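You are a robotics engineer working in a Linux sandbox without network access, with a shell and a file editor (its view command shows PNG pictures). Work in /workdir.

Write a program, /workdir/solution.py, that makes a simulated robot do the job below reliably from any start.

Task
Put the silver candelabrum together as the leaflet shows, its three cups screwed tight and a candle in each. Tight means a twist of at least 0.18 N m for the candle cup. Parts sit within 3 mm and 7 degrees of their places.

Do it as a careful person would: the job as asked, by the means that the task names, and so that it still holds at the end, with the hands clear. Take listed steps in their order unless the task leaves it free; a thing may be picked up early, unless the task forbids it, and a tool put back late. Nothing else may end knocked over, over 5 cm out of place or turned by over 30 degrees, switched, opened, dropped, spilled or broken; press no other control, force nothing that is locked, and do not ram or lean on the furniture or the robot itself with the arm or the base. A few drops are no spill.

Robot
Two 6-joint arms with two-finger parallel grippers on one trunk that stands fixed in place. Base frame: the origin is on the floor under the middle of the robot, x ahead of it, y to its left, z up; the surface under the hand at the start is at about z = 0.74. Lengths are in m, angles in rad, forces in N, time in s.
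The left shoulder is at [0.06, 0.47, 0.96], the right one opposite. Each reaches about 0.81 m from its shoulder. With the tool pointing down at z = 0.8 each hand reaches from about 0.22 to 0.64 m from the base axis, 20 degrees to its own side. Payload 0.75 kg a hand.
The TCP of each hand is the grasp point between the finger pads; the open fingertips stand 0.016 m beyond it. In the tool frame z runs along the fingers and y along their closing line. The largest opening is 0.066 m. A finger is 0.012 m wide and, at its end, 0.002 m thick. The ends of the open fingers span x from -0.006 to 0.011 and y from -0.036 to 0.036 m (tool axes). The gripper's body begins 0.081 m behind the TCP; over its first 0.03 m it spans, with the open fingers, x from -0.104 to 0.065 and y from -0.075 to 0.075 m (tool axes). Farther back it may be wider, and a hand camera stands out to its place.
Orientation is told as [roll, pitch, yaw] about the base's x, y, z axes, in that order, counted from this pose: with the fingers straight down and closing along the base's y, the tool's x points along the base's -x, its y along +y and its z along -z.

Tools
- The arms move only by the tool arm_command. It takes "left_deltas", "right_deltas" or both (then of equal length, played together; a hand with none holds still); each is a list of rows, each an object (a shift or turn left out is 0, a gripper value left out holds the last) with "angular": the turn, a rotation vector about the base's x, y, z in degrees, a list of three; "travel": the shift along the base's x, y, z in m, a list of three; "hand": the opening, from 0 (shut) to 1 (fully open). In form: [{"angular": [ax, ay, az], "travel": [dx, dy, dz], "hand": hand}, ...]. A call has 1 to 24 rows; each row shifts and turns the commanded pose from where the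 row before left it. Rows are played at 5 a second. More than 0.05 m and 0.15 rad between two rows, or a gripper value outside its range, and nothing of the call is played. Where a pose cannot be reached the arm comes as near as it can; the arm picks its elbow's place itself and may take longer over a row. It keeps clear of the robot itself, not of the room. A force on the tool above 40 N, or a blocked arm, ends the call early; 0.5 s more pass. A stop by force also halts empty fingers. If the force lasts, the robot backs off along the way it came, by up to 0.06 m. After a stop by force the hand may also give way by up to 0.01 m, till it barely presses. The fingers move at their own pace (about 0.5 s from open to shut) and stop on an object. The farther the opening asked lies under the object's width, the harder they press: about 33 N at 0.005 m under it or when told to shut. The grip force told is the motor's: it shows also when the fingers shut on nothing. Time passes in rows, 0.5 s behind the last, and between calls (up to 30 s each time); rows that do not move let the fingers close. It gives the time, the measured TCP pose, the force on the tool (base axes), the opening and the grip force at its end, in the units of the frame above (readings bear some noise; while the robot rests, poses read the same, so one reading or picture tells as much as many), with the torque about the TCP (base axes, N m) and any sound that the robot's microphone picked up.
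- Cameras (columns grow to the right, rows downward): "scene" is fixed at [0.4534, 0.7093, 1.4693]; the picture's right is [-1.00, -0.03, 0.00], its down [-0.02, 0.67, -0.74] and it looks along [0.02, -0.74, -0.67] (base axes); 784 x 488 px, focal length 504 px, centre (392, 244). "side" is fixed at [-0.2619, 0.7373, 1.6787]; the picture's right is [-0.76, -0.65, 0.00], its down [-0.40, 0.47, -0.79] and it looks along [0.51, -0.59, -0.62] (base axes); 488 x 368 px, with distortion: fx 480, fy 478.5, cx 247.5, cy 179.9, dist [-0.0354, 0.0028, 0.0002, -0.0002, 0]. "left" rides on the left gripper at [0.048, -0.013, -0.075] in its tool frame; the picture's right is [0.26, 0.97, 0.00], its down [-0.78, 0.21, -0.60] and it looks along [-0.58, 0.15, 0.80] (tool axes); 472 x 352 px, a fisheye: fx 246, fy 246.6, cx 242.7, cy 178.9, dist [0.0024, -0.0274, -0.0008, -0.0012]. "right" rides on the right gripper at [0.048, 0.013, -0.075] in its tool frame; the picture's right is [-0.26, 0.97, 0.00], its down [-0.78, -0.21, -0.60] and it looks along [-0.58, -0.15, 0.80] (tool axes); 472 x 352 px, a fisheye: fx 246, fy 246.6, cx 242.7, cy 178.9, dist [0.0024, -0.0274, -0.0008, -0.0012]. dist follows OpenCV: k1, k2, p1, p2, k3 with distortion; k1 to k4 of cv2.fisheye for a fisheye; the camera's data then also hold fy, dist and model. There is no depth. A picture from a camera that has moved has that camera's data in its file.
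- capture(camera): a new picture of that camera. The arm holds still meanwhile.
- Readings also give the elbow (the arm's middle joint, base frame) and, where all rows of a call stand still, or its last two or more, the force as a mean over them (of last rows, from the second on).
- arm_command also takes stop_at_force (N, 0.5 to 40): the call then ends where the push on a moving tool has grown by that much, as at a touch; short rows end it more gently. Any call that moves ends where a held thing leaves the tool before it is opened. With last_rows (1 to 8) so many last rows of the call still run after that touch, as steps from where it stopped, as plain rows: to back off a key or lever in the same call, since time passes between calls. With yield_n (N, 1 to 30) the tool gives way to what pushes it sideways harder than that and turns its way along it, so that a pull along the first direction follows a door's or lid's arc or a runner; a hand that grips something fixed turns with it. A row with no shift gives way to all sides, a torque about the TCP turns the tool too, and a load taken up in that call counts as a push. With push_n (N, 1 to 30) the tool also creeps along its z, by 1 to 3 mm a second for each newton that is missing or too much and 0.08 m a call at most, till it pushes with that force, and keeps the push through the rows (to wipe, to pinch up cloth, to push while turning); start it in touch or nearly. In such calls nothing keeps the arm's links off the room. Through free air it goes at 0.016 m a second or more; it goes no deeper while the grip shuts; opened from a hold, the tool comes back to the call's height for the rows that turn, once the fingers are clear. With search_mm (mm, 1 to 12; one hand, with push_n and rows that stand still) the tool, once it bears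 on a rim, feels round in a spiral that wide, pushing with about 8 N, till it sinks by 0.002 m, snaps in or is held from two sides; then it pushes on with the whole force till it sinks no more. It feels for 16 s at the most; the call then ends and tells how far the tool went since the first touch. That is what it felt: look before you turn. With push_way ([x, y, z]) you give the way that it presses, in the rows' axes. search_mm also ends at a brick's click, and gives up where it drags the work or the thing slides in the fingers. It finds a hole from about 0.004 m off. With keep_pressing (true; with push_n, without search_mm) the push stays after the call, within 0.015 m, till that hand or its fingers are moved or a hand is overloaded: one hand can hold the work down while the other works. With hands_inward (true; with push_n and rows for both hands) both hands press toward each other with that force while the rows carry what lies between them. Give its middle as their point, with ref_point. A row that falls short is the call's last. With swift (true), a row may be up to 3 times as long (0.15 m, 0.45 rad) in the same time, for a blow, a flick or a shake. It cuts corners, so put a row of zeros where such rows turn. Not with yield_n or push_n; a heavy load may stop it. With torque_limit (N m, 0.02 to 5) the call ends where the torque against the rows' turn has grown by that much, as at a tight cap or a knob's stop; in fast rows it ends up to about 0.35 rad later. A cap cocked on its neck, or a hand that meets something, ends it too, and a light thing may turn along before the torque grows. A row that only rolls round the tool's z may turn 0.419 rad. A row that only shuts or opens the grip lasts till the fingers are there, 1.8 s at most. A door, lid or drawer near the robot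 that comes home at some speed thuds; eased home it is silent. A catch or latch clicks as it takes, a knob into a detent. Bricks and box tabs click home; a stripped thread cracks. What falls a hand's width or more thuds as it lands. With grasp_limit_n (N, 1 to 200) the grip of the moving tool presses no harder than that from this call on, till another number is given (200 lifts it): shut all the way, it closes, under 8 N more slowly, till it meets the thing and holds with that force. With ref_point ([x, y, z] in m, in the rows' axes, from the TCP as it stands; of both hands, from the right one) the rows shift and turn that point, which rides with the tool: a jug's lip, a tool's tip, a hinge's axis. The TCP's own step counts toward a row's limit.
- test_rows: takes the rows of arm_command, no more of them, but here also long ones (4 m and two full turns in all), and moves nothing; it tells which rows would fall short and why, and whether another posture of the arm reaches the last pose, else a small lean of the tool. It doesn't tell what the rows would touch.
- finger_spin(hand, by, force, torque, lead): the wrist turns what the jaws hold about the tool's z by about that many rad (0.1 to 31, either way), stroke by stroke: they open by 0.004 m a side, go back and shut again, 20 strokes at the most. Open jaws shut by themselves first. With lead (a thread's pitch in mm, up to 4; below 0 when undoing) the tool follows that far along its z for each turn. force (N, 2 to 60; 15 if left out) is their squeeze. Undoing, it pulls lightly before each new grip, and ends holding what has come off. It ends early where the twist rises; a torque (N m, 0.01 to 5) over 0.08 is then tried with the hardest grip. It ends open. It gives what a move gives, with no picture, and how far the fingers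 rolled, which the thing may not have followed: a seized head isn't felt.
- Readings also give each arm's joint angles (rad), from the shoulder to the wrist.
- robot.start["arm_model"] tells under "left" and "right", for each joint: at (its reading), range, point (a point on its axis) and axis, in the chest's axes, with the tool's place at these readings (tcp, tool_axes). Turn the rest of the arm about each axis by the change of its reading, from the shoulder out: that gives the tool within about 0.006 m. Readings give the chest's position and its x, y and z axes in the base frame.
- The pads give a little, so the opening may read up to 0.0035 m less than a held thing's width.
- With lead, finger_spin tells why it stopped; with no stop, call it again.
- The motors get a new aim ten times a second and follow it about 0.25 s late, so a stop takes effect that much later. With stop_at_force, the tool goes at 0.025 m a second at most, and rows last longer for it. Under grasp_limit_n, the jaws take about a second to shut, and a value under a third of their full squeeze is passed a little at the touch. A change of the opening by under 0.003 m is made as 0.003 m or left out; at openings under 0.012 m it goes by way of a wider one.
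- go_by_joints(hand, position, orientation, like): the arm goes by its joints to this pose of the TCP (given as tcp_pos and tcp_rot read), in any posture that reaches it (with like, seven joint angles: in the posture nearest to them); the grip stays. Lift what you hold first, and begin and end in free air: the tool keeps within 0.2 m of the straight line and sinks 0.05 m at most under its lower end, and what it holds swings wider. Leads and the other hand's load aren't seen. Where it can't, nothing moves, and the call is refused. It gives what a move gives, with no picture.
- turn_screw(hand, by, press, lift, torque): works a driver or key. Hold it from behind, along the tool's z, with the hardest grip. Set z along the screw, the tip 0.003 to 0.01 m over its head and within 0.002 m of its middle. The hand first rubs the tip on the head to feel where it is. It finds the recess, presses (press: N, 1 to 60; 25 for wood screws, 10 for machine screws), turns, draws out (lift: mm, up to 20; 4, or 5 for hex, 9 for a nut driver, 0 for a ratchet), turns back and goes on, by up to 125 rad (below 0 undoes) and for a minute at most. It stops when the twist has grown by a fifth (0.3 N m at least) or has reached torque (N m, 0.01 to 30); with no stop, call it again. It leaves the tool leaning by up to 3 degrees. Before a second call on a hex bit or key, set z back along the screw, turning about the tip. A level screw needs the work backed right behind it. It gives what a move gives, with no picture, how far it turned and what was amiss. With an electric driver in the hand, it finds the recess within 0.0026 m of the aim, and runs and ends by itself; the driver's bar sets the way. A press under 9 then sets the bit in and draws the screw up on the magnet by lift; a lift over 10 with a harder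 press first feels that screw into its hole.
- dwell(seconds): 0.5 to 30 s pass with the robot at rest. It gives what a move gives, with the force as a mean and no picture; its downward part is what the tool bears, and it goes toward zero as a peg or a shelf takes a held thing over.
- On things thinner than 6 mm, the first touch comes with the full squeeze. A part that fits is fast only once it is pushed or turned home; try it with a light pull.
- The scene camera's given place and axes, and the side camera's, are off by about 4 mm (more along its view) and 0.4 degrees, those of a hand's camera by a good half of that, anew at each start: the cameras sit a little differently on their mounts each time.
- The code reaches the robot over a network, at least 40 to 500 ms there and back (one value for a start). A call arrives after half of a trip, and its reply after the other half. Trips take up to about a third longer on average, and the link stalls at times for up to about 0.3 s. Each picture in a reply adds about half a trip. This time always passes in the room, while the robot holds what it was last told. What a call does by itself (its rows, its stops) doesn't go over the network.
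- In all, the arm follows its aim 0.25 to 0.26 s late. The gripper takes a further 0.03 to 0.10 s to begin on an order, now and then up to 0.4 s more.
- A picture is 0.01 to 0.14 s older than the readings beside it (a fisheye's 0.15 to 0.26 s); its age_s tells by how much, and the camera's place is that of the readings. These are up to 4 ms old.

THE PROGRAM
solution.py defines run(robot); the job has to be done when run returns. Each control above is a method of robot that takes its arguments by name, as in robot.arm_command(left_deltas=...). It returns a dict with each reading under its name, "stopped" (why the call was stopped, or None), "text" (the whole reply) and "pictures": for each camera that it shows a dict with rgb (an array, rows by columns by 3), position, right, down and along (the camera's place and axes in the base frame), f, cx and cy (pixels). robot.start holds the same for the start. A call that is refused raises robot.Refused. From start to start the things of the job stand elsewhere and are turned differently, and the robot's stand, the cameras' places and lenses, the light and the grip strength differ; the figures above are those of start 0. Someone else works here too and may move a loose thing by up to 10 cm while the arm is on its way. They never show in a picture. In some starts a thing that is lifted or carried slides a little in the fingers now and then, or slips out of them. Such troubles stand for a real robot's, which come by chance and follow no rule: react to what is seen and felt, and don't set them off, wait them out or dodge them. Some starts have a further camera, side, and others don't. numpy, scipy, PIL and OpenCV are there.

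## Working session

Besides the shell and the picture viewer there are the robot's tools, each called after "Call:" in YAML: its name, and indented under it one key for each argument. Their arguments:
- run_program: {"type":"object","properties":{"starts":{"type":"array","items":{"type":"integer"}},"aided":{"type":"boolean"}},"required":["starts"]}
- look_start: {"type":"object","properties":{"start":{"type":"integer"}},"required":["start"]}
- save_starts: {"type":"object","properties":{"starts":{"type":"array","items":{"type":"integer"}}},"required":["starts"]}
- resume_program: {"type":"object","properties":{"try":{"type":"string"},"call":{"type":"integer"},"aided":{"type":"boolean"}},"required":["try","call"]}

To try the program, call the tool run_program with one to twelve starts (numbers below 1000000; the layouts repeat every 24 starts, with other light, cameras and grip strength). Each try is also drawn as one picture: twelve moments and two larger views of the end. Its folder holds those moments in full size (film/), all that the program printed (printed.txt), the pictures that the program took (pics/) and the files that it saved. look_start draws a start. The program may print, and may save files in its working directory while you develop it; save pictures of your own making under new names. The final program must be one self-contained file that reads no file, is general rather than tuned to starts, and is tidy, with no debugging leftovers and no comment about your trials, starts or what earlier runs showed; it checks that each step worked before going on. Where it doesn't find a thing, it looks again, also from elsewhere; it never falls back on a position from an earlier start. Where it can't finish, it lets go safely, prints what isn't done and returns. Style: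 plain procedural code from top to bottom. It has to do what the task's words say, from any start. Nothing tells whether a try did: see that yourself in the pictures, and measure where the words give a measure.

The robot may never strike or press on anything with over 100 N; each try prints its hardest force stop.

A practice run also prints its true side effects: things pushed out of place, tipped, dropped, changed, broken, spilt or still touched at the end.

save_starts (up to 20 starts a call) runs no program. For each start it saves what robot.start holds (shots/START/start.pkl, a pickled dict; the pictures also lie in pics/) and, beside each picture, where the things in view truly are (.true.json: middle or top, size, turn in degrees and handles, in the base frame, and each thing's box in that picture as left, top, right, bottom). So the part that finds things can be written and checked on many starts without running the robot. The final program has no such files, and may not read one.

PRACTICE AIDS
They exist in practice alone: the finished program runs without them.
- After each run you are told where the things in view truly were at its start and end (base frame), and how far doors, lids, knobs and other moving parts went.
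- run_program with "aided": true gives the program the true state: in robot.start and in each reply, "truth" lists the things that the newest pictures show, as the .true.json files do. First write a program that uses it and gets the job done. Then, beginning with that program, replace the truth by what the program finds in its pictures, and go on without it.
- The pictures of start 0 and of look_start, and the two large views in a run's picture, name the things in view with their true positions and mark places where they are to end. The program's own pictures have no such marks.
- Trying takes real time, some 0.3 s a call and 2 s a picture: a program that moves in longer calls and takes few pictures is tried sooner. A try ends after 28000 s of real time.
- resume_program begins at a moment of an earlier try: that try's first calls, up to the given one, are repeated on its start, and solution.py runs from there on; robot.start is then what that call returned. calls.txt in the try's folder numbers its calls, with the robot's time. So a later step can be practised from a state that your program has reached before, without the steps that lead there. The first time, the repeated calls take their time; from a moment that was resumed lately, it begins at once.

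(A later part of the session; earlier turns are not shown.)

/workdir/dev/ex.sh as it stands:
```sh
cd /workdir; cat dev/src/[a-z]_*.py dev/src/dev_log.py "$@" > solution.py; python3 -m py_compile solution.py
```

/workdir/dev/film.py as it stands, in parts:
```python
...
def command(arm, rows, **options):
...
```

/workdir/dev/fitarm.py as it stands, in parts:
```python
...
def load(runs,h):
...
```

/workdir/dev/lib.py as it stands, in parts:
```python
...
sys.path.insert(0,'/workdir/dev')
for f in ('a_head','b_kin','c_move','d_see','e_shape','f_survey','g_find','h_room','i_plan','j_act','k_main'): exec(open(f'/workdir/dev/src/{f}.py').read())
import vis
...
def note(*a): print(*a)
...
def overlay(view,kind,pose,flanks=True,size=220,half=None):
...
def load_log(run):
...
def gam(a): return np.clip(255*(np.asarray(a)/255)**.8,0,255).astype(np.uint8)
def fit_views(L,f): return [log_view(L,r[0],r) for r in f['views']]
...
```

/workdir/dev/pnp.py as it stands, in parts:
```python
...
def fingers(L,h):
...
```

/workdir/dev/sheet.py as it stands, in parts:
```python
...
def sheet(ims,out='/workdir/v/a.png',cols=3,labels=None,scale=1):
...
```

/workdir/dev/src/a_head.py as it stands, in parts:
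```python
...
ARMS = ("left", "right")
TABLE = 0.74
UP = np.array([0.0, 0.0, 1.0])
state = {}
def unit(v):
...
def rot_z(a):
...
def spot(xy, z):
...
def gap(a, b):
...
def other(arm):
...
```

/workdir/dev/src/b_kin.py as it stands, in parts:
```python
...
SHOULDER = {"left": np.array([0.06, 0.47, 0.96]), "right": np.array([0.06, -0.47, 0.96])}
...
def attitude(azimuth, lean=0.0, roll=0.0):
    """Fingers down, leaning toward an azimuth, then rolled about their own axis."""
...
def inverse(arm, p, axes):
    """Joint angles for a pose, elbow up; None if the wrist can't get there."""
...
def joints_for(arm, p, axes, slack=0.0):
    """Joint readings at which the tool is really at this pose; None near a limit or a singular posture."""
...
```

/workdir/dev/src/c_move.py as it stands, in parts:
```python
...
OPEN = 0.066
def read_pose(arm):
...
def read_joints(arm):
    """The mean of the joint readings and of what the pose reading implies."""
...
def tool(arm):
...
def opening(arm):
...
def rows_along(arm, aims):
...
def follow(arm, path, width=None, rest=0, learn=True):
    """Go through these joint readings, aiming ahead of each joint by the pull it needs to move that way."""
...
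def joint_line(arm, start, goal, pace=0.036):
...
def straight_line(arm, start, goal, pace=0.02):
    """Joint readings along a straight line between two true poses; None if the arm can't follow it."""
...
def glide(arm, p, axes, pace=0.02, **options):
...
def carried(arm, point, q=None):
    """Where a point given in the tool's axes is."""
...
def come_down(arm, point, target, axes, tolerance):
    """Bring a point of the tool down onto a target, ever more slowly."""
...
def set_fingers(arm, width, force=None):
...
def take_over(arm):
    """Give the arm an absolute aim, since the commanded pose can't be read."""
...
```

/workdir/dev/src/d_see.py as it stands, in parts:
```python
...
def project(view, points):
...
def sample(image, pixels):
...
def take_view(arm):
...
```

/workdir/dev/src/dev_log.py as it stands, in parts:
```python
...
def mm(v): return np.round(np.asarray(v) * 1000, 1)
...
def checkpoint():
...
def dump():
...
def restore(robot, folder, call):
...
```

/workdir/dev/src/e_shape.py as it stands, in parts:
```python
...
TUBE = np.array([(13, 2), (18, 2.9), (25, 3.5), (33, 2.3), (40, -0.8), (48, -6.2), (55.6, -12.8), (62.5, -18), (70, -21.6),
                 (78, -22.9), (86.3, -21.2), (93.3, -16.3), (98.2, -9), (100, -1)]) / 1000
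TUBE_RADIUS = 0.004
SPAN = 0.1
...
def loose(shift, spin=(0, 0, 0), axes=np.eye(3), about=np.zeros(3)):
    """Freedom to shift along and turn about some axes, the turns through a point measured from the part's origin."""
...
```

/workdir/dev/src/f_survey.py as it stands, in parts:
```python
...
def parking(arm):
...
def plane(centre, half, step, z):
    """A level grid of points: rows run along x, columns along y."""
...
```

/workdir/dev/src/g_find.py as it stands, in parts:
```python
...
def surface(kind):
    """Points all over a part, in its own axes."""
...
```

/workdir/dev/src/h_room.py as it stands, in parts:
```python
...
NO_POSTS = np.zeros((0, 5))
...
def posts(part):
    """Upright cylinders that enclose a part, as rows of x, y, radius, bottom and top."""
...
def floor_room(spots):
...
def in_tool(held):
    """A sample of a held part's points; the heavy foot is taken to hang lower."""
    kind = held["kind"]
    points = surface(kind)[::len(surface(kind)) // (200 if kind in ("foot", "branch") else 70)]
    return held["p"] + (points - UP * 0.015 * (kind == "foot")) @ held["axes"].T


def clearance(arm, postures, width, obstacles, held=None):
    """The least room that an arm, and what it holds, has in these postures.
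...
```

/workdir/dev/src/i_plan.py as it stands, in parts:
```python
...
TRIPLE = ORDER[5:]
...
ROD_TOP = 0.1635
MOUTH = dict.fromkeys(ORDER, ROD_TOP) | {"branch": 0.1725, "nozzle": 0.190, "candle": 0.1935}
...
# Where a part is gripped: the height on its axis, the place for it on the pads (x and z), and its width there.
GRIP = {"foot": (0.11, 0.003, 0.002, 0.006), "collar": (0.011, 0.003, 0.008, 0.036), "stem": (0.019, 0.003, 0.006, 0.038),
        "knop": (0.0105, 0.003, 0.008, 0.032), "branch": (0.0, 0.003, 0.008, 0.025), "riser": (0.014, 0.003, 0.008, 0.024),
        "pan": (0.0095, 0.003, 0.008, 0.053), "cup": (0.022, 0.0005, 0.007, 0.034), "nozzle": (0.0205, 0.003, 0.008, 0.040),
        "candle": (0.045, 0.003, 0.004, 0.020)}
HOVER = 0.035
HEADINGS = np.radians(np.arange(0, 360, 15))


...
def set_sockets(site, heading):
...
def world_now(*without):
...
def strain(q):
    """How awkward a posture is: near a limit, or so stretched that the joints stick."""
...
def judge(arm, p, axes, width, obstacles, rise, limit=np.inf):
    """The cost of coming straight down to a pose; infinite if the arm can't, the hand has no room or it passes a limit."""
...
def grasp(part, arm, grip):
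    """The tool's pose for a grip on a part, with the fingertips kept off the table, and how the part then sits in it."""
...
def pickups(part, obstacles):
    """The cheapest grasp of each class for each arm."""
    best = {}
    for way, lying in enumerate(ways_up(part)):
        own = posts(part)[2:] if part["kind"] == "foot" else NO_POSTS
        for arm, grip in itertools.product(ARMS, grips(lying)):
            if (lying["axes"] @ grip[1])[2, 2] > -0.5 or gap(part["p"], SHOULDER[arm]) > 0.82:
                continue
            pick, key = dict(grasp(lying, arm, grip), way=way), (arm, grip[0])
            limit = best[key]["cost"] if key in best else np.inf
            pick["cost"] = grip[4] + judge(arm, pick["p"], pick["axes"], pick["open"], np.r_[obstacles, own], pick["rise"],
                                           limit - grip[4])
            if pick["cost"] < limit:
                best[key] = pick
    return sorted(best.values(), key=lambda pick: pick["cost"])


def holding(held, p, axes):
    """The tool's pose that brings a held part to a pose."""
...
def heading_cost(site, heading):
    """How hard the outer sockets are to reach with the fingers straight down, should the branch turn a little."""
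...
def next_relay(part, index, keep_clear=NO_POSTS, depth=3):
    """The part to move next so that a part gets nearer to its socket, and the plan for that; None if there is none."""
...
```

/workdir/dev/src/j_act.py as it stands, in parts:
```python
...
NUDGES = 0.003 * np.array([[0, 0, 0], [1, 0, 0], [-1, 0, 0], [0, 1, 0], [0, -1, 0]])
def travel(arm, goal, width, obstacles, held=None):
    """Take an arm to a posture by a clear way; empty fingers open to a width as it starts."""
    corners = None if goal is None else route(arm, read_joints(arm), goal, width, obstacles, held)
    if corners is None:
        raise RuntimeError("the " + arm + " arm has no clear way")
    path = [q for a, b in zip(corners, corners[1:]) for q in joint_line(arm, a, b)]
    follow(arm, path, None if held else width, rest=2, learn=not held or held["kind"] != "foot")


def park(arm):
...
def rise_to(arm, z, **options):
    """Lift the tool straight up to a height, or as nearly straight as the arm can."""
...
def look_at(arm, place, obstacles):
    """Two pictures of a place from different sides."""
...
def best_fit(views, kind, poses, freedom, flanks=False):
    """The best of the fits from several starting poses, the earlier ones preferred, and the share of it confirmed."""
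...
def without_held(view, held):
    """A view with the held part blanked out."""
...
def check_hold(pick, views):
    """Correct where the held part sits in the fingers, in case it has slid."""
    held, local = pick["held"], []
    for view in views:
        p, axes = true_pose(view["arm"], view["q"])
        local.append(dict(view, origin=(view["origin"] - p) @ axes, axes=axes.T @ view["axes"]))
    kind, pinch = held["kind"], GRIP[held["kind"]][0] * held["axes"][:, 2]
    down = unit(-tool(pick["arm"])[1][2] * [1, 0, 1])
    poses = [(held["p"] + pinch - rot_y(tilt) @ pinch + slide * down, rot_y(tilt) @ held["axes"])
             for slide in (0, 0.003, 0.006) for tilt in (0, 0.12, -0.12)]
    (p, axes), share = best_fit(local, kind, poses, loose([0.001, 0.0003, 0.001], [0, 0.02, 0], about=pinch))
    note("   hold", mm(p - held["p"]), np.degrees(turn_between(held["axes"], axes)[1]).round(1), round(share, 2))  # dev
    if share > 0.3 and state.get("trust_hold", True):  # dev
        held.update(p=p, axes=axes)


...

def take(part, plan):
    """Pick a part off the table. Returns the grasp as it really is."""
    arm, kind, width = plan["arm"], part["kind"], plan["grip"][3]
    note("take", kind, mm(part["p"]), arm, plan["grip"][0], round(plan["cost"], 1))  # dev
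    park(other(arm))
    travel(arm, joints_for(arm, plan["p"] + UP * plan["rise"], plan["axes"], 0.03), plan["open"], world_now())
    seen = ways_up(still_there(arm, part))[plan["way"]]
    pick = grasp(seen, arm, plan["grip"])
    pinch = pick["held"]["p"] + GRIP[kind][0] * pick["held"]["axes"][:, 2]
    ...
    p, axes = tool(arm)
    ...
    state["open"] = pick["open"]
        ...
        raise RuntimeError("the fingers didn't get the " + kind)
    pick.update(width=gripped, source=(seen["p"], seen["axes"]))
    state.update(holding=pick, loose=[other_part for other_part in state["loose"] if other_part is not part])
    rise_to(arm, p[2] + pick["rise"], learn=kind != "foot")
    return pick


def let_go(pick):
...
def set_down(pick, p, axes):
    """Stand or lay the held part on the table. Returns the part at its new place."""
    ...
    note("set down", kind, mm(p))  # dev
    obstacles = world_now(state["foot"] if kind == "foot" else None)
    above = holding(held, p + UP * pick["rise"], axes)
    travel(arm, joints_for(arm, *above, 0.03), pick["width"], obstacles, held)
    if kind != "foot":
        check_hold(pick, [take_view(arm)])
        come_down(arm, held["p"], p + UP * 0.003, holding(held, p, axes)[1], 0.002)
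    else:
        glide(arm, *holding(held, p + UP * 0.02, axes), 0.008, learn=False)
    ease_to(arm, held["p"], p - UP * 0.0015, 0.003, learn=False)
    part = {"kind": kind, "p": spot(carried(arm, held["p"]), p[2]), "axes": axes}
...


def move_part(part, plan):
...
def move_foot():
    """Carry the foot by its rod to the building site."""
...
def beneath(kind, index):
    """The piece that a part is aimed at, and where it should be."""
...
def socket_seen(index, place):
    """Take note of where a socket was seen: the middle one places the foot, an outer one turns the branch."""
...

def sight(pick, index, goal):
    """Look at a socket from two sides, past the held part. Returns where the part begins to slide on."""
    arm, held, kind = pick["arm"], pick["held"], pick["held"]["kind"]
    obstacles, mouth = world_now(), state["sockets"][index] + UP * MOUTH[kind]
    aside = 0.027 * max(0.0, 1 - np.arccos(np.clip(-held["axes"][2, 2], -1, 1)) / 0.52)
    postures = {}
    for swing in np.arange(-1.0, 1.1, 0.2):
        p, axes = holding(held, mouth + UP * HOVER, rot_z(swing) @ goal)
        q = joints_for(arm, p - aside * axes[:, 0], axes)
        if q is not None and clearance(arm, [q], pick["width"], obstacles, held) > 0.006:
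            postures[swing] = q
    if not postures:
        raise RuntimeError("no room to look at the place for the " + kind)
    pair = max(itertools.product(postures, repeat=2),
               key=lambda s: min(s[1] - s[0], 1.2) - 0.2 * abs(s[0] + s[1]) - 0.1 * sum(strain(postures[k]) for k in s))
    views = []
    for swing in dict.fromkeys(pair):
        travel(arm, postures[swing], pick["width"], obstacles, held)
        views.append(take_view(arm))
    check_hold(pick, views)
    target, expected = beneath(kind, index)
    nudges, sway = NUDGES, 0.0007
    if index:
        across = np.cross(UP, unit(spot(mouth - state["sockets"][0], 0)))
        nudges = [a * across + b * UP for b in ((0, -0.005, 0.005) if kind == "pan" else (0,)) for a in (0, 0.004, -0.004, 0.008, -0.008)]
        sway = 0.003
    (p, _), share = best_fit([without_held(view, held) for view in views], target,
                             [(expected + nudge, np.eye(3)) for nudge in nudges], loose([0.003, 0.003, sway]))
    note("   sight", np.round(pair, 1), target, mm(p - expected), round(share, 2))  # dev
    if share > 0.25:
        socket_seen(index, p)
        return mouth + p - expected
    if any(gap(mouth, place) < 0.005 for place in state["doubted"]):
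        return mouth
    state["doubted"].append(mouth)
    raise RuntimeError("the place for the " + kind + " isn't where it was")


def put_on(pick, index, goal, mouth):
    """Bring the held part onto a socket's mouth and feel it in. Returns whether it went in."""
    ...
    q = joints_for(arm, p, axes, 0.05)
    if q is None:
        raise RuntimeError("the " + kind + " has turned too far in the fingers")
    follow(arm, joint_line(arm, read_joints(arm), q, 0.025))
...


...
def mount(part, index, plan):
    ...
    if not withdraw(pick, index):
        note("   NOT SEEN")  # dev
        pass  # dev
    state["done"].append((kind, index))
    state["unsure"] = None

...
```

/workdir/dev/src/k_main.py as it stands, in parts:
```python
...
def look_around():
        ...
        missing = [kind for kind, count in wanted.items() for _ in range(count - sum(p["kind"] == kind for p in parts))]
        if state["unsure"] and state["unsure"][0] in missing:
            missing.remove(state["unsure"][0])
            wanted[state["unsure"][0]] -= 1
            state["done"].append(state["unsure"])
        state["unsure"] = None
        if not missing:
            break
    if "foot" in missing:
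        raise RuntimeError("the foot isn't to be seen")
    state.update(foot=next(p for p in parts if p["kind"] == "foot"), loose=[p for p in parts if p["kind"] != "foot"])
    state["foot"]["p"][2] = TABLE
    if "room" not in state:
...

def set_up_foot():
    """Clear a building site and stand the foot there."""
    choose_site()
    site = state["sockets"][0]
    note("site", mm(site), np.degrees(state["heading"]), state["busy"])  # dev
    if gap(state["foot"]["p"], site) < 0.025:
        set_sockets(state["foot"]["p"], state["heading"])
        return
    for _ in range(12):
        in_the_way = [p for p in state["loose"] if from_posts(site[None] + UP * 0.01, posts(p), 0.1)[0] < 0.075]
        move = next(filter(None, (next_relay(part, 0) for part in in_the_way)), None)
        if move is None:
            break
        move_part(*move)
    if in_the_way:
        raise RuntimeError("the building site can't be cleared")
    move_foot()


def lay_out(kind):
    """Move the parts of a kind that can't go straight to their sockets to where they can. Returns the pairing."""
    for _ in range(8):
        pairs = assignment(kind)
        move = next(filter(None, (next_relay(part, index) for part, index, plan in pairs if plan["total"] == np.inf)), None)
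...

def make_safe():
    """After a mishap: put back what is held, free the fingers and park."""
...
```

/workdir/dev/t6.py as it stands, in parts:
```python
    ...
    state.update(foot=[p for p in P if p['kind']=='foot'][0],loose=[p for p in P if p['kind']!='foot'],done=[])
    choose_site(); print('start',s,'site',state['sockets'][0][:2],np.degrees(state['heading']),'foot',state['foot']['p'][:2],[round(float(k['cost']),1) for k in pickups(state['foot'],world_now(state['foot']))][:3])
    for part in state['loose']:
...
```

```bash
cd /workdir; cat runs/022_start2/out.txt | cut -c1-600
```

```text
 187.8   94 CKPT cpu 0
 187.8   94 take foot [549.   -0.1 740. ] right ('full', 45) 1.2
 192.7   96    there [-0.3  0.2 -0.1] 0.44
 200.8  103    down [0.4 0.3 1.5]
 202.0  104    gripped 0.005 33.2
 202.0  104 gripped tool [550.3  -0.  855. ] lag [ 4.3  2.8 23.5] q [ 0.88  0.93  0.96 -0.69  0.69  1.08] dq [-0.001 -0.026 -0.016  0.     0.006 -0.004] F [2.1, 3.0, -1.9] [-0.04, 0.07, 0.04] 0.005 None
 203.4  105 up0 tool [550.   -0.  855.4] lag [ 4.6  2.9 31.5] q [ 0.88  0.93  0.96 -0.69  0.69  1.07] dq [-0.001 -0.035 -0.023  0.008  0.019 -0.013] F [4.1, 2.7, -2.1] [0.23, -0.12, 0.15] 0.005 None
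 204.9  106 up1 tool [548.2  -1.9 854.9] lag [ 6.4  4.3 39.5] q [ 0.88  0.93  0.96 -0.67  0.71  1.05] dq [-0.001 -0.044 -0.028 -0.     0.015 -0.008] F [-0.5, 1.2, -6.0] [0.23, -0.15, 0.14] 0.005 None
 206.3  107 up2 tool [547.   -3.7 854.9] lag [ 7.8  6.1 47.5] q [ 0.88  0.93  0.96 -0.65  0.73  1.03] dq [-0.001 -0.052 -0.032 -0.004  0.01  -0.008] F [-1.4, -3.5, -8.9] [0.17, -0.19, 0.13] 0.005 None
 207.7  108 up3 tool [546.1  -5.  856.1] lag [ 8.9  7.6 54.8] q [ 0.88  0.93  0.95 -0.63  0.75  1.01] dq [-0.001 -0.059 -0.037 -0.005  0.008 -0.006] F [-4.7, -6.6, -12.6] [0.15, -0.15, 0.19] 0.005 None
 209.2  109 up4 tool [545.3  -5.8 857.1] lag [ 9.7  8.1 61.4] q [ 0.88  0.93  0.94 -0.62  0.76  0.99] dq [-0.001 -0.067 -0.04  -0.008  0.007 -0.005] F [-3.8, -5.1, -13.1] [0.17, -0.24, 0.17] 0.005 None
 210.6  110 up5 tool [545.6  -5.4 861.4] lag [ 9.4  7.9 65.6] q [ 0.88  0.92  0.93 -0.61  0.78  0.98] dq [-0.001 -0.073 -0.041 -0.007  0.009 -0.005] F [-3.5, -2.8, -13.8] [0.18, -0.2, 0.15] 0.005 None
 212.0  111 up6 tool [546.2  -5.1 866.1] lag [ 8.9  7.3 68.8] q [ 0.88  0.93  0.91 -0.6   0.8   0.96] dq [-0.001 -0.08  -0.037 -0.008  0.007 -0.005] F [-1.0, -2.1, -15.1] [0.17, -0.2, 0.15] 0.005 None
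 213.4  112 up7 tool [546.4  -4.8 871.1] lag [ 8.7  7.  72. ] q [ 0.88  0.92  0.89 -0.58  0.81  0.94] dq [-0.001 -0.084 -0.037 -0.007  0.007 -0.006] F [-0.8, -0.8, -16.1] [0.19, -0.18, 0.16] 0.005 None
 214.9  113 up8 tool [546.7  -4.8 874.8] lag [ 8.3  7.2 76. ] q [ 0.88  0.92  0.88 -0.57  0.83  0.93] dq [-0.001 -0.088 -0.04  -0.008  0.008 -0.005] F [0.3, 0.8, -15.7] [0.19, -0.21, 0.13] 0.005 None
 216.2  115 right 5 {} stopped in row 3 (right hand): the force on the tool passed its limit at 40 N (the readings are from after the stop); the commanded pose is now the measured one []
 216.2  115 in0 STOP tool [539.4 -14.1 856. ] lag [0. 0. 0.] q [ 0.88  0.91  0.95 -0.59  0.81  0.96] dq [ 0.    -0.001  0.002 -0.001 -0.002  0.002] F [-13.6, -16.1, -2.5] [0.09, -0.19, 0.08] 0.005 stopped in row 3 (right hand): the force on the tool passed its limit at 40 N (the readings are from after the stop); the commanded pose is now the measured one
 216.2  115 t: 216.2
left_tcp_pos: [0.2595, 0.5292, 1.0574]
left_tcp_rot: [-0.005, 0.011, -0.005]
left_contact_force: [0.4, 0.2, 0.5]
left_ft_torque: [-0.04, 0.02, -0.02]
left_grip_width: 0.066
left_finger_force: 0.0
left_joint angles: [-0.29, -0.492, 0.0, 2.047, 0.002, 1.597, -0.297]
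left_elbow: [-0.0261, 0.4439, 1.252]
right_tcp_pos: [0.5427, -0.0162, 0.854]
right_tcp_rot: [-0.04, -0.681, 0.244]
right_contact_force: [-13.6, -16.1, -2.5]
right_ft_torque: [0.09, -0.19, 0.08]
right_grip_width: 0.005
right_finger_force: 33.1
right_joint angles: [0.876, 0.915, 0.0, 0.948, -0.588, 0.815, 0.955]
right_elbow: [0.2348, -0.259, 1.0961]
right joints allow a turn about the tool's z of: [2.094, -4.014]
chest position: [0.0001, -0.0, 0.9601]
chest axes: [[1.0, 0.0, -0.0001], [0.0, 1.0, 0.0], [0.0001, 0.0, 1.0]]
stops so far: 1, the hardest at 40 N
stopped in row 3 (right hand): the force on the tool passed its 
 216.2  116 END [] set() cpu 1
```

```bash
cd /workdir; cat > dev/e21.py <<'EOF'
def rep(tag, arm="right"):
    r = state["reply"]; q = read_joints(arm); qa = inverse(arm, *state["aim"][arm])
    note(tag, "tool", mm(tool(arm)[0]), "lag", mm(state["aim"][arm][0] - read_pose(arm)[0]), "q", q.round(3), "dq", None if qa is None else (qa - q).round(3), "F", r[arm + "_contact_force"], opening(arm), (r["stopped"] or "")[:60])
def jstep(tag, dq, n=2, rest=2, arm="right"):
    qa = inverse(arm, *state["aim"][arm])
    try: command(arm, rows_along(arm, [qa + np.array(dq) * (k + 1) / n for k in range(n)]) + [{}] * rest)
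    except RuntimeError as e:
        rep(tag + " STOP"); raise KeyError
    rep(tag)
def main(robot):
    restore(robot, "020_start2", 94)
    arm = "right"
    def stop_rise(*a, **k): raise KeyError
    plain = rise_to
    globals()["rise_to"] = stop_rise
    try: move_foot()
    except KeyError: pass
    globals()["rise_to"] = plain
    rep("gripped")
    try:
        jstep("pre", [0, -0.04, -0.015, 0, 0, 0])
        for k in range(12): jstep("q1", [0, -0.015, 0, 0, 0.01, 0])
        jstep("q1 fast", [0, -0.12, 0, 0, 0.08, 0], 6)
        take_view(arm)
        jstep("relax", [0, 0.03, 0, 0, 0, 0])
        for k in range(4): jstep("q2", [0, 0, 0.06, 0, -0.04, 0], 3)
        take_view(arm)
        for k in range(4): jstep("both", [0, -0.04, 0.06, 0, -0.0, 0], 3)
    except KeyError: pass
    take_view(arm)
EOF
bash dev/ex.sh dev/e21.py
```

```text
(no output)
```

```bash
cd /workdir; ls runs | tail -3; tail -25 solution.py | head -8
```

```text
020_start2
021_start13
022_start2
    try: command(arm, rows_along(arm, [qa + np.array(dq) * (k + 1) / n for k in range(n)]) + [{}] * rest)
    except RuntimeError as e:
        rep(tag + " STOP"); raise KeyError
    rep(tag)
def main(robot):
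    restore(robot, "020_start2", 94)
    arm = "right"
    def stop_rise(*a, **k): raise KeyError
```

Call:
resume_program:
  try: "020_start2"
  call: 94

```text
start 2: the program ran to its end; ended at 210 s after 15 calls; force stops 0; side effects: cand foot is still touched; picture: runs/023_start2/film.png
truly, at the start (base frame, m): candelabrum foot middle [0.551, 0.002, 0.822], turned -67.0 degrees; reel collar middle [0.316, 0.016, 0.748], turned -160.0 degrees; fluted stem middle [0.348, 0.206, 0.764], turned 148.0 degrees; gilt knop middle [0.661, 0.122, 0.749], turned -152.0 degrees; silver branch middle [0.487, 0.28, 0.754], turned 107.0 degrees; plain riser middle [0.461, -0.188, 0.753], turned -177.0 degrees; drip pan middle [0.385, -0.51, 0.745], turned -38.0 degrees; gilt nozzle middle [0.41, 0.042, 0.751], turned -35.0 degrees; red candle middle [0.691, -0.403, 0.779], turned -111.0 degrees; drip pan middle [0.477, -0.472, 0.745], turned 143.0 degrees; gilt nozzle middle [0.703, -0.301, 0.751], turned 70.0 degrees; red candle middle [0.405, -0.396, 0.779], turned 91.0 degrees; drip pan middle [0.356, -0.13, 0.745], turned 163.0 degrees; gilt nozzle middle [0.334, -0.349, 0.751], turned 159.0 degrees; red candle middle [0.38, -0.261, 0.779], turned -71.0 degrees; candle cup middle [0.53, -0.146, 0.758], turned 168.0 degrees
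truly, at the end (base frame, m): candelabrum foot middle [0.549, -0.006, 0.822], turned -68.0 degrees; reel collar middle [0.316, 0.016, 0.748], turned -160.0 degrees; fluted stem middle [0.348, 0.206, 0.764], turned 148.0 degrees; gilt knop middle [0.661, 0.122, 0.749], turned -152.0 degrees; silver branch middle [0.487, 0.28, 0.754], turned 107.0 degrees; plain riser middle [0.461, -0.188, 0.753], turned -177.0 degrees; drip pan middle [0.385, -0.51, 0.745], turned -38.0 degrees; gilt nozzle middle [0.41, 0.042, 0.751], turned -35.0 degrees; red candle middle [0.691, -0.403, 0.779], turned -111.0 degrees; drip pan middle [0.477, -0.472, 0.745], turned 143.0 degrees; gilt nozzle middle [0.703, -0.301, 0.751], turned 70.0 degrees; red candle middle [0.405, -0.396, 0.779], turned 91.0 degrees; drip pan middle [0.494, -0.278, 0.745], turned -152.0 degrees; gilt nozzle middle [0.334, -0.349, 0.751], turned 159.0 degrees; red candle middle [0.38, -0.261, 0.779], turned -71.0 degrees; candle cup middle [0.53, -0.146, 0.758], turned 168.0 degrees
```

```bash
cd /workdir; cat runs/023_start2/out.txt | cut -c1-300
```

```text
 187.8   94 CKPT cpu 0
 187.8   94 take foot [549.   -0.1 740. ] right ('full', 45) 1.2
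 192.7   96    there [-3.   0.1 -0. ] 0.49
 198.4  100    down [ 0.3 -0.4 -1.4]
 199.6  101    gripped 0.005 33.2
 199.6  101 gripped tool [547.8  -0.1 851.8] lag [0.7 3.6 8.9] q [ 0.878  0.929  0.979 -0.692  0.68   1.087] dq [ 0.003 -0.006 -0.012  0.002  0.003 -0.002] F [0.9, 1.9, 5.5] 0.005 
 201.0  102 pre tool [547.6   0.1 852.1] lag [ 5.2  8.7 42. ] q [ 0.878  0.929  0.978 -0.689  0.681  1.085] dq [ 0.003 -0.046 -0.026 -0.001  0.001 -0.   ] F [-2.4, -3.9, -9.4] 0.005 
 202.5  103 q1 tool [547.   -0.6 852. ] lag [ 6.3  8.  51. ] q [ 0.878  0.928  0.976 -0.68   0.689  1.082] dq [ 0.003 -0.061 -0.024 -0.01   0.004  0.003] F [0.0, -1.8, -10.8] 0.005 
 203.9  104 q1 tool [545.8  -0.7 852.5] lag [ 7.5  7.6 60.4] q [ 0.879  0.926  0.975 -0.673  0.696  1.075] dq [ 0.001 -0.074 -0.023 -0.017  0.007  0.01 ] F [5.3, 6.4, -12.7] 0.005 
 205.3  105 q1 tool [545.5  -3.9 851.8] lag [ 8.1  8.9 70.1] q [ 0.88   0.927  0.973 -0.674  0.715  1.081] dq [ 0.001 -0.089 -0.021 -0.016 -0.003  0.005] F [2.7, 2.2, -15.0] 0.005 
 206.7  106 q1 tool [545.3  -5.  852.7] lag [ 8.6  8.9 79.1] q [ 0.88   0.925  0.972 -0.672  0.724  1.08 ] dq [ 0.001 -0.103 -0.02  -0.018 -0.001  0.006] F [7.1, 7.6, -16.4] 0.005 
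 208.2  107 q1 tool [545.7  -6.4 852.9] lag [ 8.2  8.7 88.1] q [ 0.88   0.925  0.971 -0.677  0.732  1.084] dq [ 0.001 -0.118 -0.019 -0.013  0.001  0.001] F [18.3, 20.9, -18.4] 0.005 
 209.5  108 right 4 {} stopped in row 4 (right hand): the arm was blocked; the commanded pose is now the measured one []
 209.5  108 q1 STOP tool [544.9  -8.  852. ] lag [0. 0. 0.] q [ 0.88   0.924  0.973 -0.673  0.739  1.087] dq [-0.    -0.001  0.001 -0.001 -0.001  0.001] F [-2.1, -3.6, -2.7] 0.005 stopped in row 4 (right hand): the arm was blocked; the comm
 209.5  109 END [] set() cpu 1
```

```bash
cd /workdir; python3 - <<'EOF'
exec(open('/workdir/dev/lib.py').read())
L=load_log('020_start13')
ims=[]
for f in L['fits']:
    if 186<=f['call']<=203 and f['kind']=='branch':
        for v in fit_views(L,f): ims.append(overlay(v,'branch',f['pose'],size=700,half=170))
sheet(ims[:2],cols=2)
EOF
```

```text
(no output)
```

View /workdir/v/a.png

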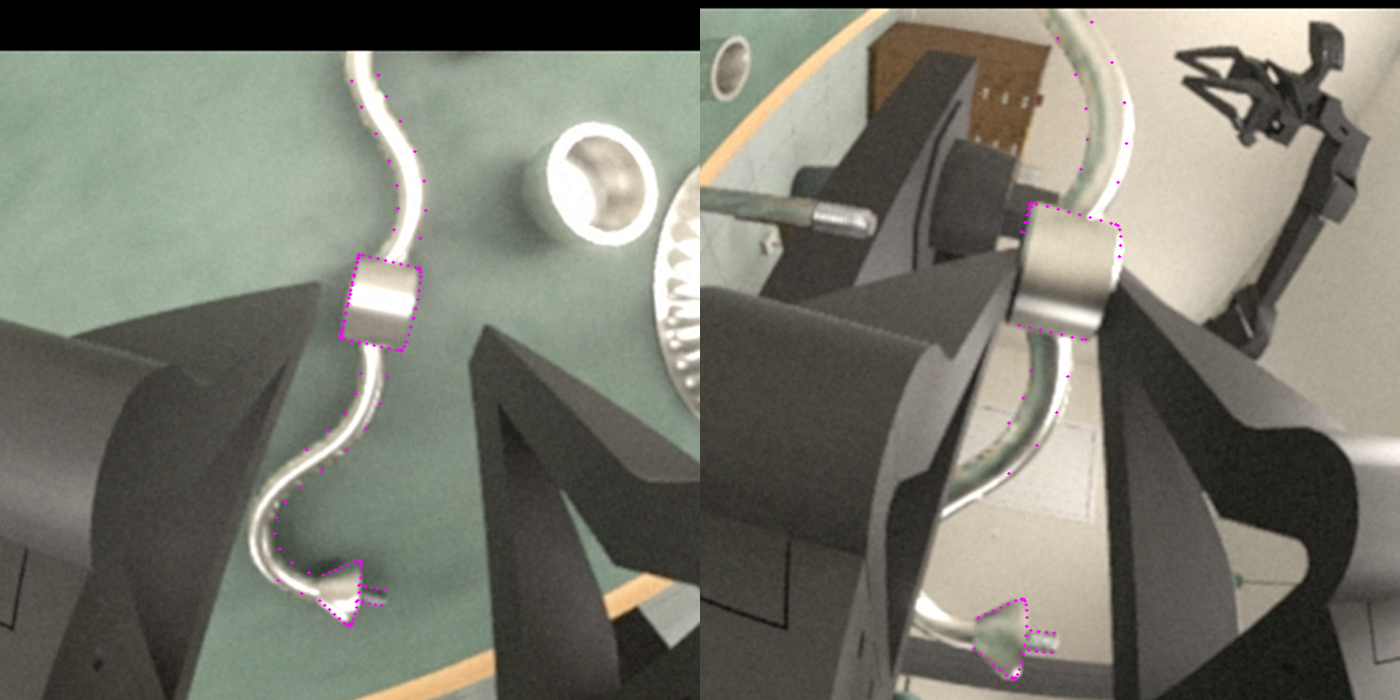

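```bash
cd /workdir; cat > dev/t8.py <<'EOF'
exec(open('/workdir/dev/lib.py').read())
cases=[]
for run in ('020_start13','021_start13'):
    L=load_log(run)
    for f in L['fits']:
        if 186<=f['call']<=203 and f['kind']=='branch': cases.append((fit_views(L,f),f['pose'],f['who']))
pickle.dump(cases,open('/workdir/dev/branch_cases.pkl','wb'))
line=np.insert(TUBE,1,0,axis=1)
# straightened strips along the tube
ims=[]
for views,(p,axes),who in cases:
  for v in views:
    for side in (1,-1):
        s=np.r_[0,np.cumsum(np.linalg.norm(np.diff(line,axis=0),axis=1))]
        from scipy.interpolate import CubicSpline
        cs=CubicSpline(s,line*[side,1,1]); t=np.arange(0,s[-1],0.0004)
        mid,al=cs(t),unit(cs(t,1)); eye=(v['origin']-p)@axes
        ac=unit(np.cross(al,eye-mid)); ac*=np.sign((ac*np.cross(al,[0,side,0])).sum(1))[:,None]
        o=np.arange(-0.010,0.0101,0.0002)
        P=mid[None]+o[:,None,None]*ac[None]
        im=gam(sample(v['rgb'],project(v,p+P@axes.T))).copy()
        im[[30,70],::6]=(255,0,255); im[50,::25]=(0,0,255)
        ims.append(im)
sheet(ims,cols=4,scale=1.3)
EOF
python3 dev/t8.py
```

```text
(no output)
```

View /workdir/v/a.png

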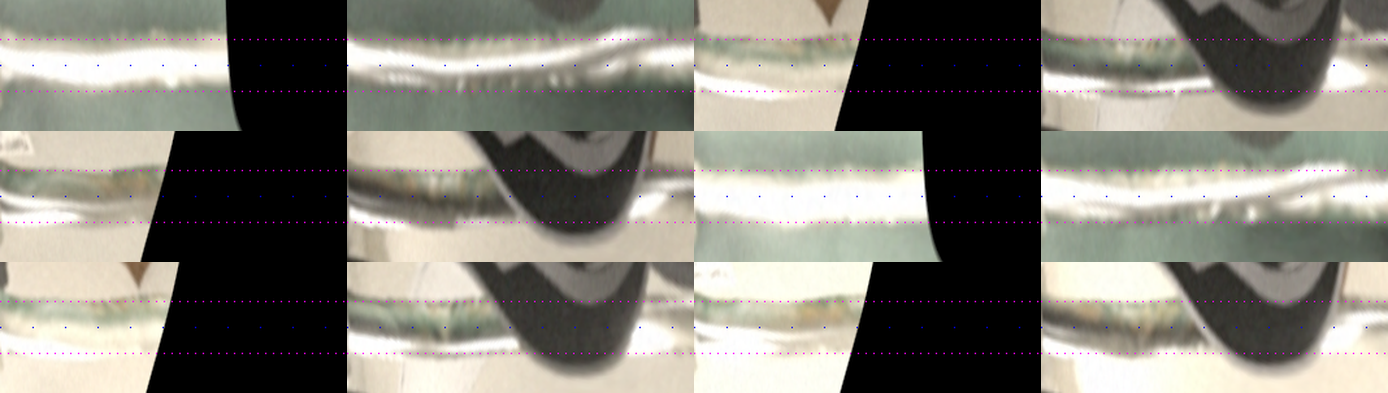

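```bash
cd /workdir; python3 - <<'EOF'
import re
def sub(f,a,b,n=1):
    p=f'/workdir/dev/src/{f}.py'; s=open(p).read(); assert s.count(a)>=1,(f,a); assert n!=1 or s.count(a)==1,(f,a,s.count(a)); open(p,'w').write(s.replace(a,b))
def subfun(f,name,b):
    p=f'/workdir/dev/src/{f}.py'; s=open(p).read()
    m=re.search(r'^def %s\(.*?(?=^\S|\Z)'%name+r'',s[:],re.S|re.M)
    i=s.index('def %s('%name); j=re.search(r'\n\n\n|\Z',s[i:]).start()+i
    open(p,'w').write(s[:i]+b.strip('\n')+(s[j:] if j<len(s) else '\n'))
open('/workdir/dev/ed.py','w').write('''import re
def sub(f,a,b,n=1):
    p=f'/workdir/dev/src/{f}.py'; s=open(p).read(); assert s.count(a)>=1,(f,a); assert n!=1 or s.count(a)==1,(f,a,s.count(a)); open(p,'w').write(s.replace(a,b))
def subfun(f,name,b):
    p=f'/workdir/dev/src/{f}.py'; s=open(p).read()
    i=s.index('def %s('%name); j=re.search(r'\\n\\n\\n|\\Z',s[i:]).start()+i
    if not b.strip(): open(p,'w').write(s[:i]+s[j+3:]); return
    open(p,'w').write(s[:i]+b.strip('\\n')+(s[j:] if j<len(s) else '\\n'))
''')
sub('e_shape','TUBE_RADIUS = 0.004','TUBE_RADIUS = 0.0045')
sub('i_plan','"foot": (0.11, 0.003','"foot": (0.07, 0.003')
sub('i_plan','''        own = posts(part)[2:] if part["kind"] == "foot" else NO_POSTS
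''','')
sub('i_plan','''pick["open"], np.r_[obstacles, own], pick["rise"],
                                           limit - grip[4])''','''pick["open"], obstacles, pick["rise"], limit - grip[4])''')
subfun('i_plan','choose_site','''
def from_lane(points, start, ends):
    """How far each point is from the line between a start and each end, seen from above."""
    ways, offsets = (ends - start)[:, None, :2], (points - start)[None, :, :2]
    along = np.clip((ways * offsets).sum(2) / ((ways ** 2).sum(2) + 1e-9), 0, 1)
    return np.linalg.norm(offsets - along[..., None] * ways, axis=2)


def choose_site():
    """Where to build: well within one arm's reach, near the other's, with room around and few parts in the foot's way."""
    foot, parts = spot(state["foot"]["p"], TABLE), state["loose"]
    state["busy"] = min(ARMS, key=lambda arm: sum(gap(p["p"], SHOULDER[arm]) for p in parts if p["kind"] in TRIPLE))
    sites = np.r_[plane((0.4, 0.0), (0.12, 0.3), 0.01, TABLE).reshape(-1, 3), [foot]]
    near, far = (np.linalg.norm((sites - SHOULDER[arm])[:, :2], axis=1) for arm in (state["busy"], other(state["busy"])))
    cost = ((near - 0.47) / 0.035) ** 2 + np.exp((far - 0.63) / 0.03) + np.exp((0.33 - sites[:, 0]) / 0.02)
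    cost += 3 * np.exp((0.075 - np.min([floor_room(foot + f * (sites - foot)) for f in np.linspace(0.2, 1, 9)], 0)) / 0.01)
    for pieces in map(posts, parts):
        cost += 0.6 * ((from_lane(pieces[:, :3], foot, sites) - pieces[:, 2]).min(1) < LANE)
        cost += 0.4 * np.exp((pieces[-1, 2] - np.linalg.norm(sites[:, :2] - pieces[-1, :2], axis=1)) / 0.08)
    cost[-1] -= 1.0
    site = sites[cost.argmin()]
    set_sockets(site, min(HEADINGS, key=lambda heading: heading_cost(site, heading)))


def plan_slide():
    """The best grasp for sliding the foot to the site, with the parts in its way and the room that it needs."""
    foot, site, best = state["foot"], state["sockets"][0], {"total": np.inf}
    by_foot = [(from_lane(pieces[:, :3], foot["p"], site[None]) - pieces[:, 2]).min() < LANE for pieces in map(posts, state["loose"])]
    _, x, z, width = GRIP["foot"]
    for arm, lean, azimuth, swing in itertools.product(ARMS, np.radians([45, 55]), HEADINGS, (0, -0.5, 0.5)):
        pick = grasp(foot, arm, (("slide",), attitude(azimuth, lean), np.array([x, 0, z]), width, 0.0))
        end = pick["p"] + site - foot["p"], rot_z(swing) @ pick["axes"]
        path = straight_line(arm, (pick["p"], pick["axes"]), end, 0.03)
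        cost = np.inf if path is None else 0.5 * abs(swing) + max(map(strain, path))
        if cost < best["total"]:
            cost += judge(arm, pick["p"], pick["axes"], pick["open"], posts(foot)[2:], pick["rise"])
            cost += judge(arm, *end, pick["open"], NO_POSTS, pick["rise"])
        if cost < best["total"] and clearance(arm, path, pick["open"], NO_POSTS) > 0.005:
            in_the_way = [part for part, near in zip(state["loose"], by_foot)
                          if near or clearance(arm, path, pick["open"], posts(part)) < 0.008]
            points = [carried(arm, np.array([0, 0, -back]), q)[:2] for q in path for back in (0, 0.07, 0.14)]
            plan = dict(pick, total=cost + 1.5 * len(in_the_way), way=0, end=end, in_the_way=in_the_way,
                        lane=np.array([[*xy, LANE, TABLE, TABLE + 0.03] for xy in points]))
            best = min(best, plan, key=lambda option: option["total"])
    return best
''')
sub('i_plan','HOVER = 0.035\n','HOVER = 0.035\nLANE = 0.073\n')
sub('h_room','''    """A sample of a held part's points; the heavy foot is taken to hang lower."""
    kind = held["kind"]
    points = surface(kind)[::len(surface(kind)) // (200 if kind in ("foot", "branch") else 70)]
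    return held["p"] + (points - UP * 0.015 * (kind == "foot")) @ held["axes"].T''','''    """A sample of a held part's points."""
    points = surface(held["kind"])
    return held["p"] + points[::len(points) // (200 if held["kind"] == "branch" else 70)] @ held["axes"].T''')
sub('j_act','rest=2, learn=not held or held["kind"] != "foot")','rest=2)')
sub('j_act','''    if share > 0.3 and state.get("trust_hold", True):  # dev''','''    if share > (0.2 if kind == "branch" else 0.3):''')
sub('j_act','''def take(part, plan):
    """Pick a part off the table. Returns the grasp as it really is."""''','''def seize(part, plan):
    """Close the fingers on a part on the table. Returns the grasp as it really is."""''')
sub('j_act','''    pick.update(width=gripped, source=(seen["p"], seen["axes"]))
    state.update(holding=pick, loose=[other_part for other_part in state["loose"] if other_part is not part])
    rise_to(arm, p[2] + pick["rise"], learn=kind != "foot")
    return pick
''','''    return dict(pick, width=gripped, source=(seen["p"], seen["axes"]))


def take(part, plan):
    pick = seize(part, plan)
    state.update(holding=pick, loose=[other_part for other_part in state["loose"] if other_part is not part])
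    rise_to(pick["arm"], tool(pick["arm"])[0][2] + pick["rise"])
    return pick
''')
sub('j_act','''    obstacles = world_now(state["foot"] if kind == "foot" else None)
    above = holding(held, p + UP * pick["rise"], axes)
    travel(arm, joints_for(arm, *above, 0.03), pick["width"], obstacles, held)
    if kind != "foot":
        check_hold(pick, [take_view(arm)])
        come_down(arm, held["p"], p + UP * 0.003, holding(held, p, axes)[1], 0.002)
    else:
        glide(arm, *holding(held, p + UP * 0.02, axes), 0.008, learn=False)
''','''    above = holding(held, p + UP * pick["rise"], axes)
    travel(arm, joints_for(arm, *above, 0.03), pick["width"], world_now(), held)
    check_hold(pick, [take_view(arm)])
    come_down(arm, held["p"], p + UP * 0.003, holding(held, p, axes)[1], 0.002)
''')
subfun('j_act','move_foot','''
def slide_foot(plan):
    """Slide the foot to the building site by its rod; it is too heavy to lift at arm's length."""
    checkpoint()  # dev
    arm, foot, site = plan["arm"], state["foot"], state["sockets"][0]
    pick = seize(foot, plan)
    if not glide(arm, *plan["end"], 0.007, learn=False):
        raise RuntimeError("the foot can't be slid to the building site")
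    note("   slid", mm(tool(arm)[0] - plan["end"][0]), state["reply"][arm + "_contact_force"])  # dev
    follow(arm, [read_joints(arm)], learn=False)
    foot["p"] = spot(carried(arm, pick["held"]["p"] + GRIP["foot"][0] * pick["held"]["axes"][:, 2]), TABLE)
    let_go(pick)
    rise_to(arm, tool(arm)[0][2] + pick["rise"])
    views = look_at(arm, foot["p"], np.r_[world_now(), [[*foot["p"][:2], 0.012, TABLE, TABLE + ROD_TOP]]])
    (p, _), share = best_fit(views, "foot", [(foot["p"] + 2 * nudge, np.eye(3)) for nudge in NUDGES], loose([0.003, 0.003, 0.0005]))
    note("   foot", mm(p - site), mm(p - foot["p"]), round(share, 2))  # dev
    if share < 0.3 or gap(p, site) > 0.025:
        raise RuntimeError("the foot isn't at the building site")
    foot["p"] = spot(p, TABLE)
    set_sockets(p, state["heading"])
''')
subfun('k_main','set_up_foot','''
def set_up_foot():
    """Clear the way to a building site and slide the foot there."""
    choose_site()
    note("site", mm(state["sockets"][0]), np.degrees(state["heading"]), state["busy"])  # dev
    if gap(state["foot"]["p"], state["sockets"][0]) < 0.025:
        set_sockets(state["foot"]["p"], state["heading"])
        return
    for _ in range(12):
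        plan = plan_slide()
        if plan["total"] == np.inf:
            break
        if not plan["in_the_way"]:
            slide_foot(plan)
            return
        move = next(filter(None, (next_relay(part, 0, plan["lane"]) for part in plan["in_the_way"])), None)
        if move is None:
            break
        move_part(*move)
    raise RuntimeError("the foot's way to the building site can't be cleared")
''')
# sighting
subfun('j_act','sight','''
def sight(pick, index, goal):
    """Look at a socket from the sides and from in front, past the held part. Returns where the part begins to slide on."""
    arm, held, kind = pick["arm"], pick["held"], pick["held"]["kind"]
    obstacles, mouth = world_now(), state["sockets"][index] + UP * MOUTH[kind]
    aside = 0.027 * max(0.0, 1 - np.arccos(np.clip(-held["axes"][2, 2], -1, 1)) / 0.52)
    postures = {}
    for step in sorted(range(-5, 6), key=abs):
        p, axes = holding(held, mouth + UP * HOVER, rot_z(0.2 * step) @ goal)
        q, inner = joints_for(arm, p - aside * axes[:, 0], axes, 0.05 * (step == 0)), postures.get(step - np.sign(step))
        if q is not None and (step == 0 or inner is not None and np.abs(q - inner).max() < 0.6
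                              and clearance(arm, [q], pick["width"], obstacles, held) > 0.006):
            postures[step] = q
    if not postures:
        raise RuntimeError("no room to look at the place for the " + kind)
    pair = max(itertools.product(postures, repeat=2),
               key=lambda s: min(s[1] - s[0], 6) - 0.2 * abs(s[0] + s[1]) - 0.5 * sum(strain(postures[k]) for k in s))
    views = []
    for step in [k for k in dict.fromkeys(pair) if k] + [0]:
        travel(arm, postures[step], pick["width"], obstacles, held)
        views.append(take_view(arm))
    check_hold(pick, views[-2:])
    target, expected = beneath(kind, index)
    nudges, sway = NUDGES, 0.0007
    if index:
        across = np.cross(UP, unit(spot(mouth - state["sockets"][0], 0)))
        nudges = [a * across + b * UP for b in ((0, -0.005, 0.005) if kind == "pan" else (0,)) for a in (0, 0.004, -0.004, 0.008, -0.008)]
        sway = 0.003
    (p, _), share = best_fit([without_held(view, held) for view in views], target,
                             [(expected + nudge, np.eye(3)) for nudge in nudges], loose([0.003, 0.003, sway]))
    note("   sight", pair, target, mm(p - expected), round(share, 2))  # dev
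    if share > 0.22:
        socket_seen(index, p)
        return mouth + p - expected
    if any(gap(mouth, place) < 0.005 for place in state["doubted"]):
        return mouth
    state["doubted"].append(mouth)
    raise RuntimeError("the place for the " + kind + " isn't where it was")
''')
sub('j_act','''    if q is None:
        raise RuntimeError("the " + kind + " has turned too far in the fingers")''','''    if q is None or np.abs(q - read_joints(arm)).max() > 0.8:
        raise RuntimeError("the " + kind + " has turned too far in the fingers")''')
sub('j_act','''        note("   NOT SEEN")  # dev
        pass  # dev
''','''        raise RuntimeError("the " + kind + " isn't to be seen on its seat")
''')
sub('k_main','''        if state["unsure"] and state["unsure"][0] in missing:
            missing.remove(state["unsure"][0])
            wanted[state["unsure"][0]] -= 1
            state["done"].append(state["unsure"])
        state["unsure"] = None
        if not missing:
            break
''','''        if not missing:
            break
    if state["unsure"] and state["unsure"][0] in missing:
        state["done"].append(state["unsure"])
    state["unsure"] = None
''')
subfun('k_main','make_safe','''
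def free_hand(arm):
    """Put back what a hand holds, by the way it came or else straight down, and loosen its fingers."""
    pick, state["holding"] = state["holding"], None
    if pick and abs(opening(arm) - pick["width"]) < min(0.005, pick["width"] / 2):
        lowest = carried(arm, pick["held"]["p"])[2]
        rise_to(arm, tool(arm)[0][2] + max(TABLE + ROD_TOP + 0.04 - lowest, 0.03))
        set_down(pick, *pick["source"])
    else:
        set_fingers(arm, max(opening(arm), min(state["open"], opening(arm) + 0.02)), 200)


def make_safe():
    """After a mishap: put back what is held, free the fingers and park."""
    for arm in ARMS:
        take_over(arm)
    for arm in sorted(ARMS, key=lambda a: not state["holding"] or state["holding"]["arm"] != a):
        if np.abs(read_joints(arm) - parking(arm)).max() > 0.1:
            free_hand(arm)
            rise_to(arm, tool(arm)[0][2] + 0.06)
            rise_to(arm, 1.0)
            follow(arm, joint_line(arm, read_joints(arm), parking(arm)), OPEN)
''')
sub('k_main','"""Put back what a hand holds, by the way it came or else straight down, and loosen its fingers."""','"""Put back what a hand holds, or else loosen its fingers."""')
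sub('k_main','for _ in range(8):\n        try:','for _ in range(12):\n        try:')
EOF
cat dev/t6.py; cat dev/t5.py | head -20; python3 -c "
import json,glob
for f in sorted(glob.glob('/workdir/shots/2/pics/*.true.json'))[:4]: 
    d=json.load(open(f)); print(f,len(d)); 
print(json.dumps(json.load(open(sorted(glob.glob('/workdir/shots/2/pics/*scene*.true.json'))[0])))[:900])"
```

```text
exec(open('/workdir/dev/lib.py').read())
import time,copy
R=pickle.load(open('dev/found.pkl','rb')); M=pickle.load(open('dev/maps.pkl','rb'))
def d(pick): return '%s%s:%.1f'%(pick['arm'][0],''.join(map(str,pick['grip'][0])),pick['total']) if pick['total']<np.inf else 'NONE'
for s in [int(a) for a in sys.argv[1:]] or (0,2,6,9,13,17):
    state['error']={h:CAL2[s,h].copy() for h in ARMS}; state['room'],state['floor']=M[s]; P=copy.deepcopy(R[s]); t=time.time()
    state.update(foot=[p for p in P if p['kind']=='foot'][0],loose=[p for p in P if p['kind']!='foot'],done=[])
    choose_site(); print('start',s,'site',state['sockets'][0][:2],np.degrees(state['heading']),'foot',state['foot']['p'][:2],[round(float(k['cost']),1) for k in pickups(state['foot'],world_now(state['foot']))][:3])
    for part in state['loose']:
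        if from_posts(np.array([spot(state['sockets'][0],TABLE+.01)]),posts(part),.2)[0]<.075:
            m,r=next_relay(part,0) or (part,None); print('   clear',m['kind'],m['p'][:2].round(2),r and (d(r),r['rest'][0][:2].round(2)))
            if r: m.update(p=r['rest'][0],axes=r['rest'][1])
    state['foot']['p']=state['sockets'][0]
    for kind in ORDER:
        for _ in range(7):
            A=assignment(kind); bad=[a for a in A if a[2]['total']==np.inf]
            if not bad: break
            part,i,_=bad[0]; part,r=next_relay(part,i) or (part,None); print('   relay',part['kind'],i,part['p'][:2].round(2),r and (d(r),r['rest'][0][:2].round(2)),'%.0fs'%(time.time()-t))
            if r is None: break
            part.update(p=r['rest'][0],axes=r['rest'][1])
        if kind=='branch' and A[0][2]['total']<np.inf:
            g=A[0][2]['goal']; state['heading']=np.arctan2(g[1,0],g[0,0]); state['sockets']=socket_places(state['sockets'][0],state['heading']); print('   heading',np.degrees(state['heading']).round())
        print('  ',kind,[(tuple(a[0]['p'][:2].round(2).tolist()),d(a[2])) for a in A])
    print('   %.0fs'%(time.time()-t))
exec(open('/workdir/dev/lib.py').read())
import time
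R=pickle.load(open('dev/found.pkl','rb')); ims=[]; M={}
for s in (0,2,6,9,13,17):
    V,T=cal_survey(s); t=time.time(); map_room(V,R[s]); print(time.time()-t); M[s]=(state['room'],state['floor'])
    im=np.dstack([np.clip(state['tops']*2500+60,0,255)*(state['tops']>=0),np.clip(state['floor']*600,0,255),np.clip(state['tops']*800,0,255)]).astype(np.uint8)
    im=cv2.resize(im,None,fx=3,fy=3,interpolation=0)
    for x,y,r,_,_ in all_posts(R[s]): cv2.circle(im,(int((y-CORNER[1])/VOXEL*3+1),int((x-CORNER[0])/VOXEL*3+1)),int(r/VOXEL*3),(255,255,255),1)
    ims.append(top(im))
sheet(ims,cols=2); pickle.dump(M,open('dev/maps.pkl','wb'))
/workdir/shots/2/pics/000_left.true.json 2
/workdir/shots/2/pics/000_right.true.json 2
/workdir/shots/2/pics/000_scene.true.json 2
/workdir/shots/2/pics/000_side.true.json 2
{"time_s": 0.0, "things": [{"name": "candelabrum foot", "centre": [0.551, 0.002, 0.822], "size": [0.124, 0.124, 0.164], "yaw": -67.0, "tilt": 0, "foot_top_z": [0.74, 0.903], "box": [298, 237, 368, 332]}, {"name": "reel collar", "centre": [0.316, 0.016, 0.748], "size": [0.037, 0.035, 0.016], "yaw": -160.0, "tilt": 0, "foot_top_z": [0.74, 0.756], "box": [436, 245, 455, 264]}, {"name": "fluted stem", "centre": [0.348, 0.206, 0.764], "size": [0.04, 0.038, 0.048], "yaw": 148.0, "tilt": 0, "foot_top_z": [0.74, 0.788], "box": [485, 311, 509, 340]}, {"name": "gilt knop", "centre": [0.661, 0.122, 0.749], "size": [0.033, 0.032, 0.018], "yaw": -152.0, "tilt": 0, "foot_top_z": [0.74, 0.758], "box": [296, 371, 317, 391]}, {"name": "silver branch", "centre": [0.487, 0.28, 0.754], "size": [0.224, 0.025, 0.051], "yaw": 107.0, "tilt": 80, "foot_top_z": [0.733, 0.775], "box": [394, 358, 519, 460]}, {"name
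```

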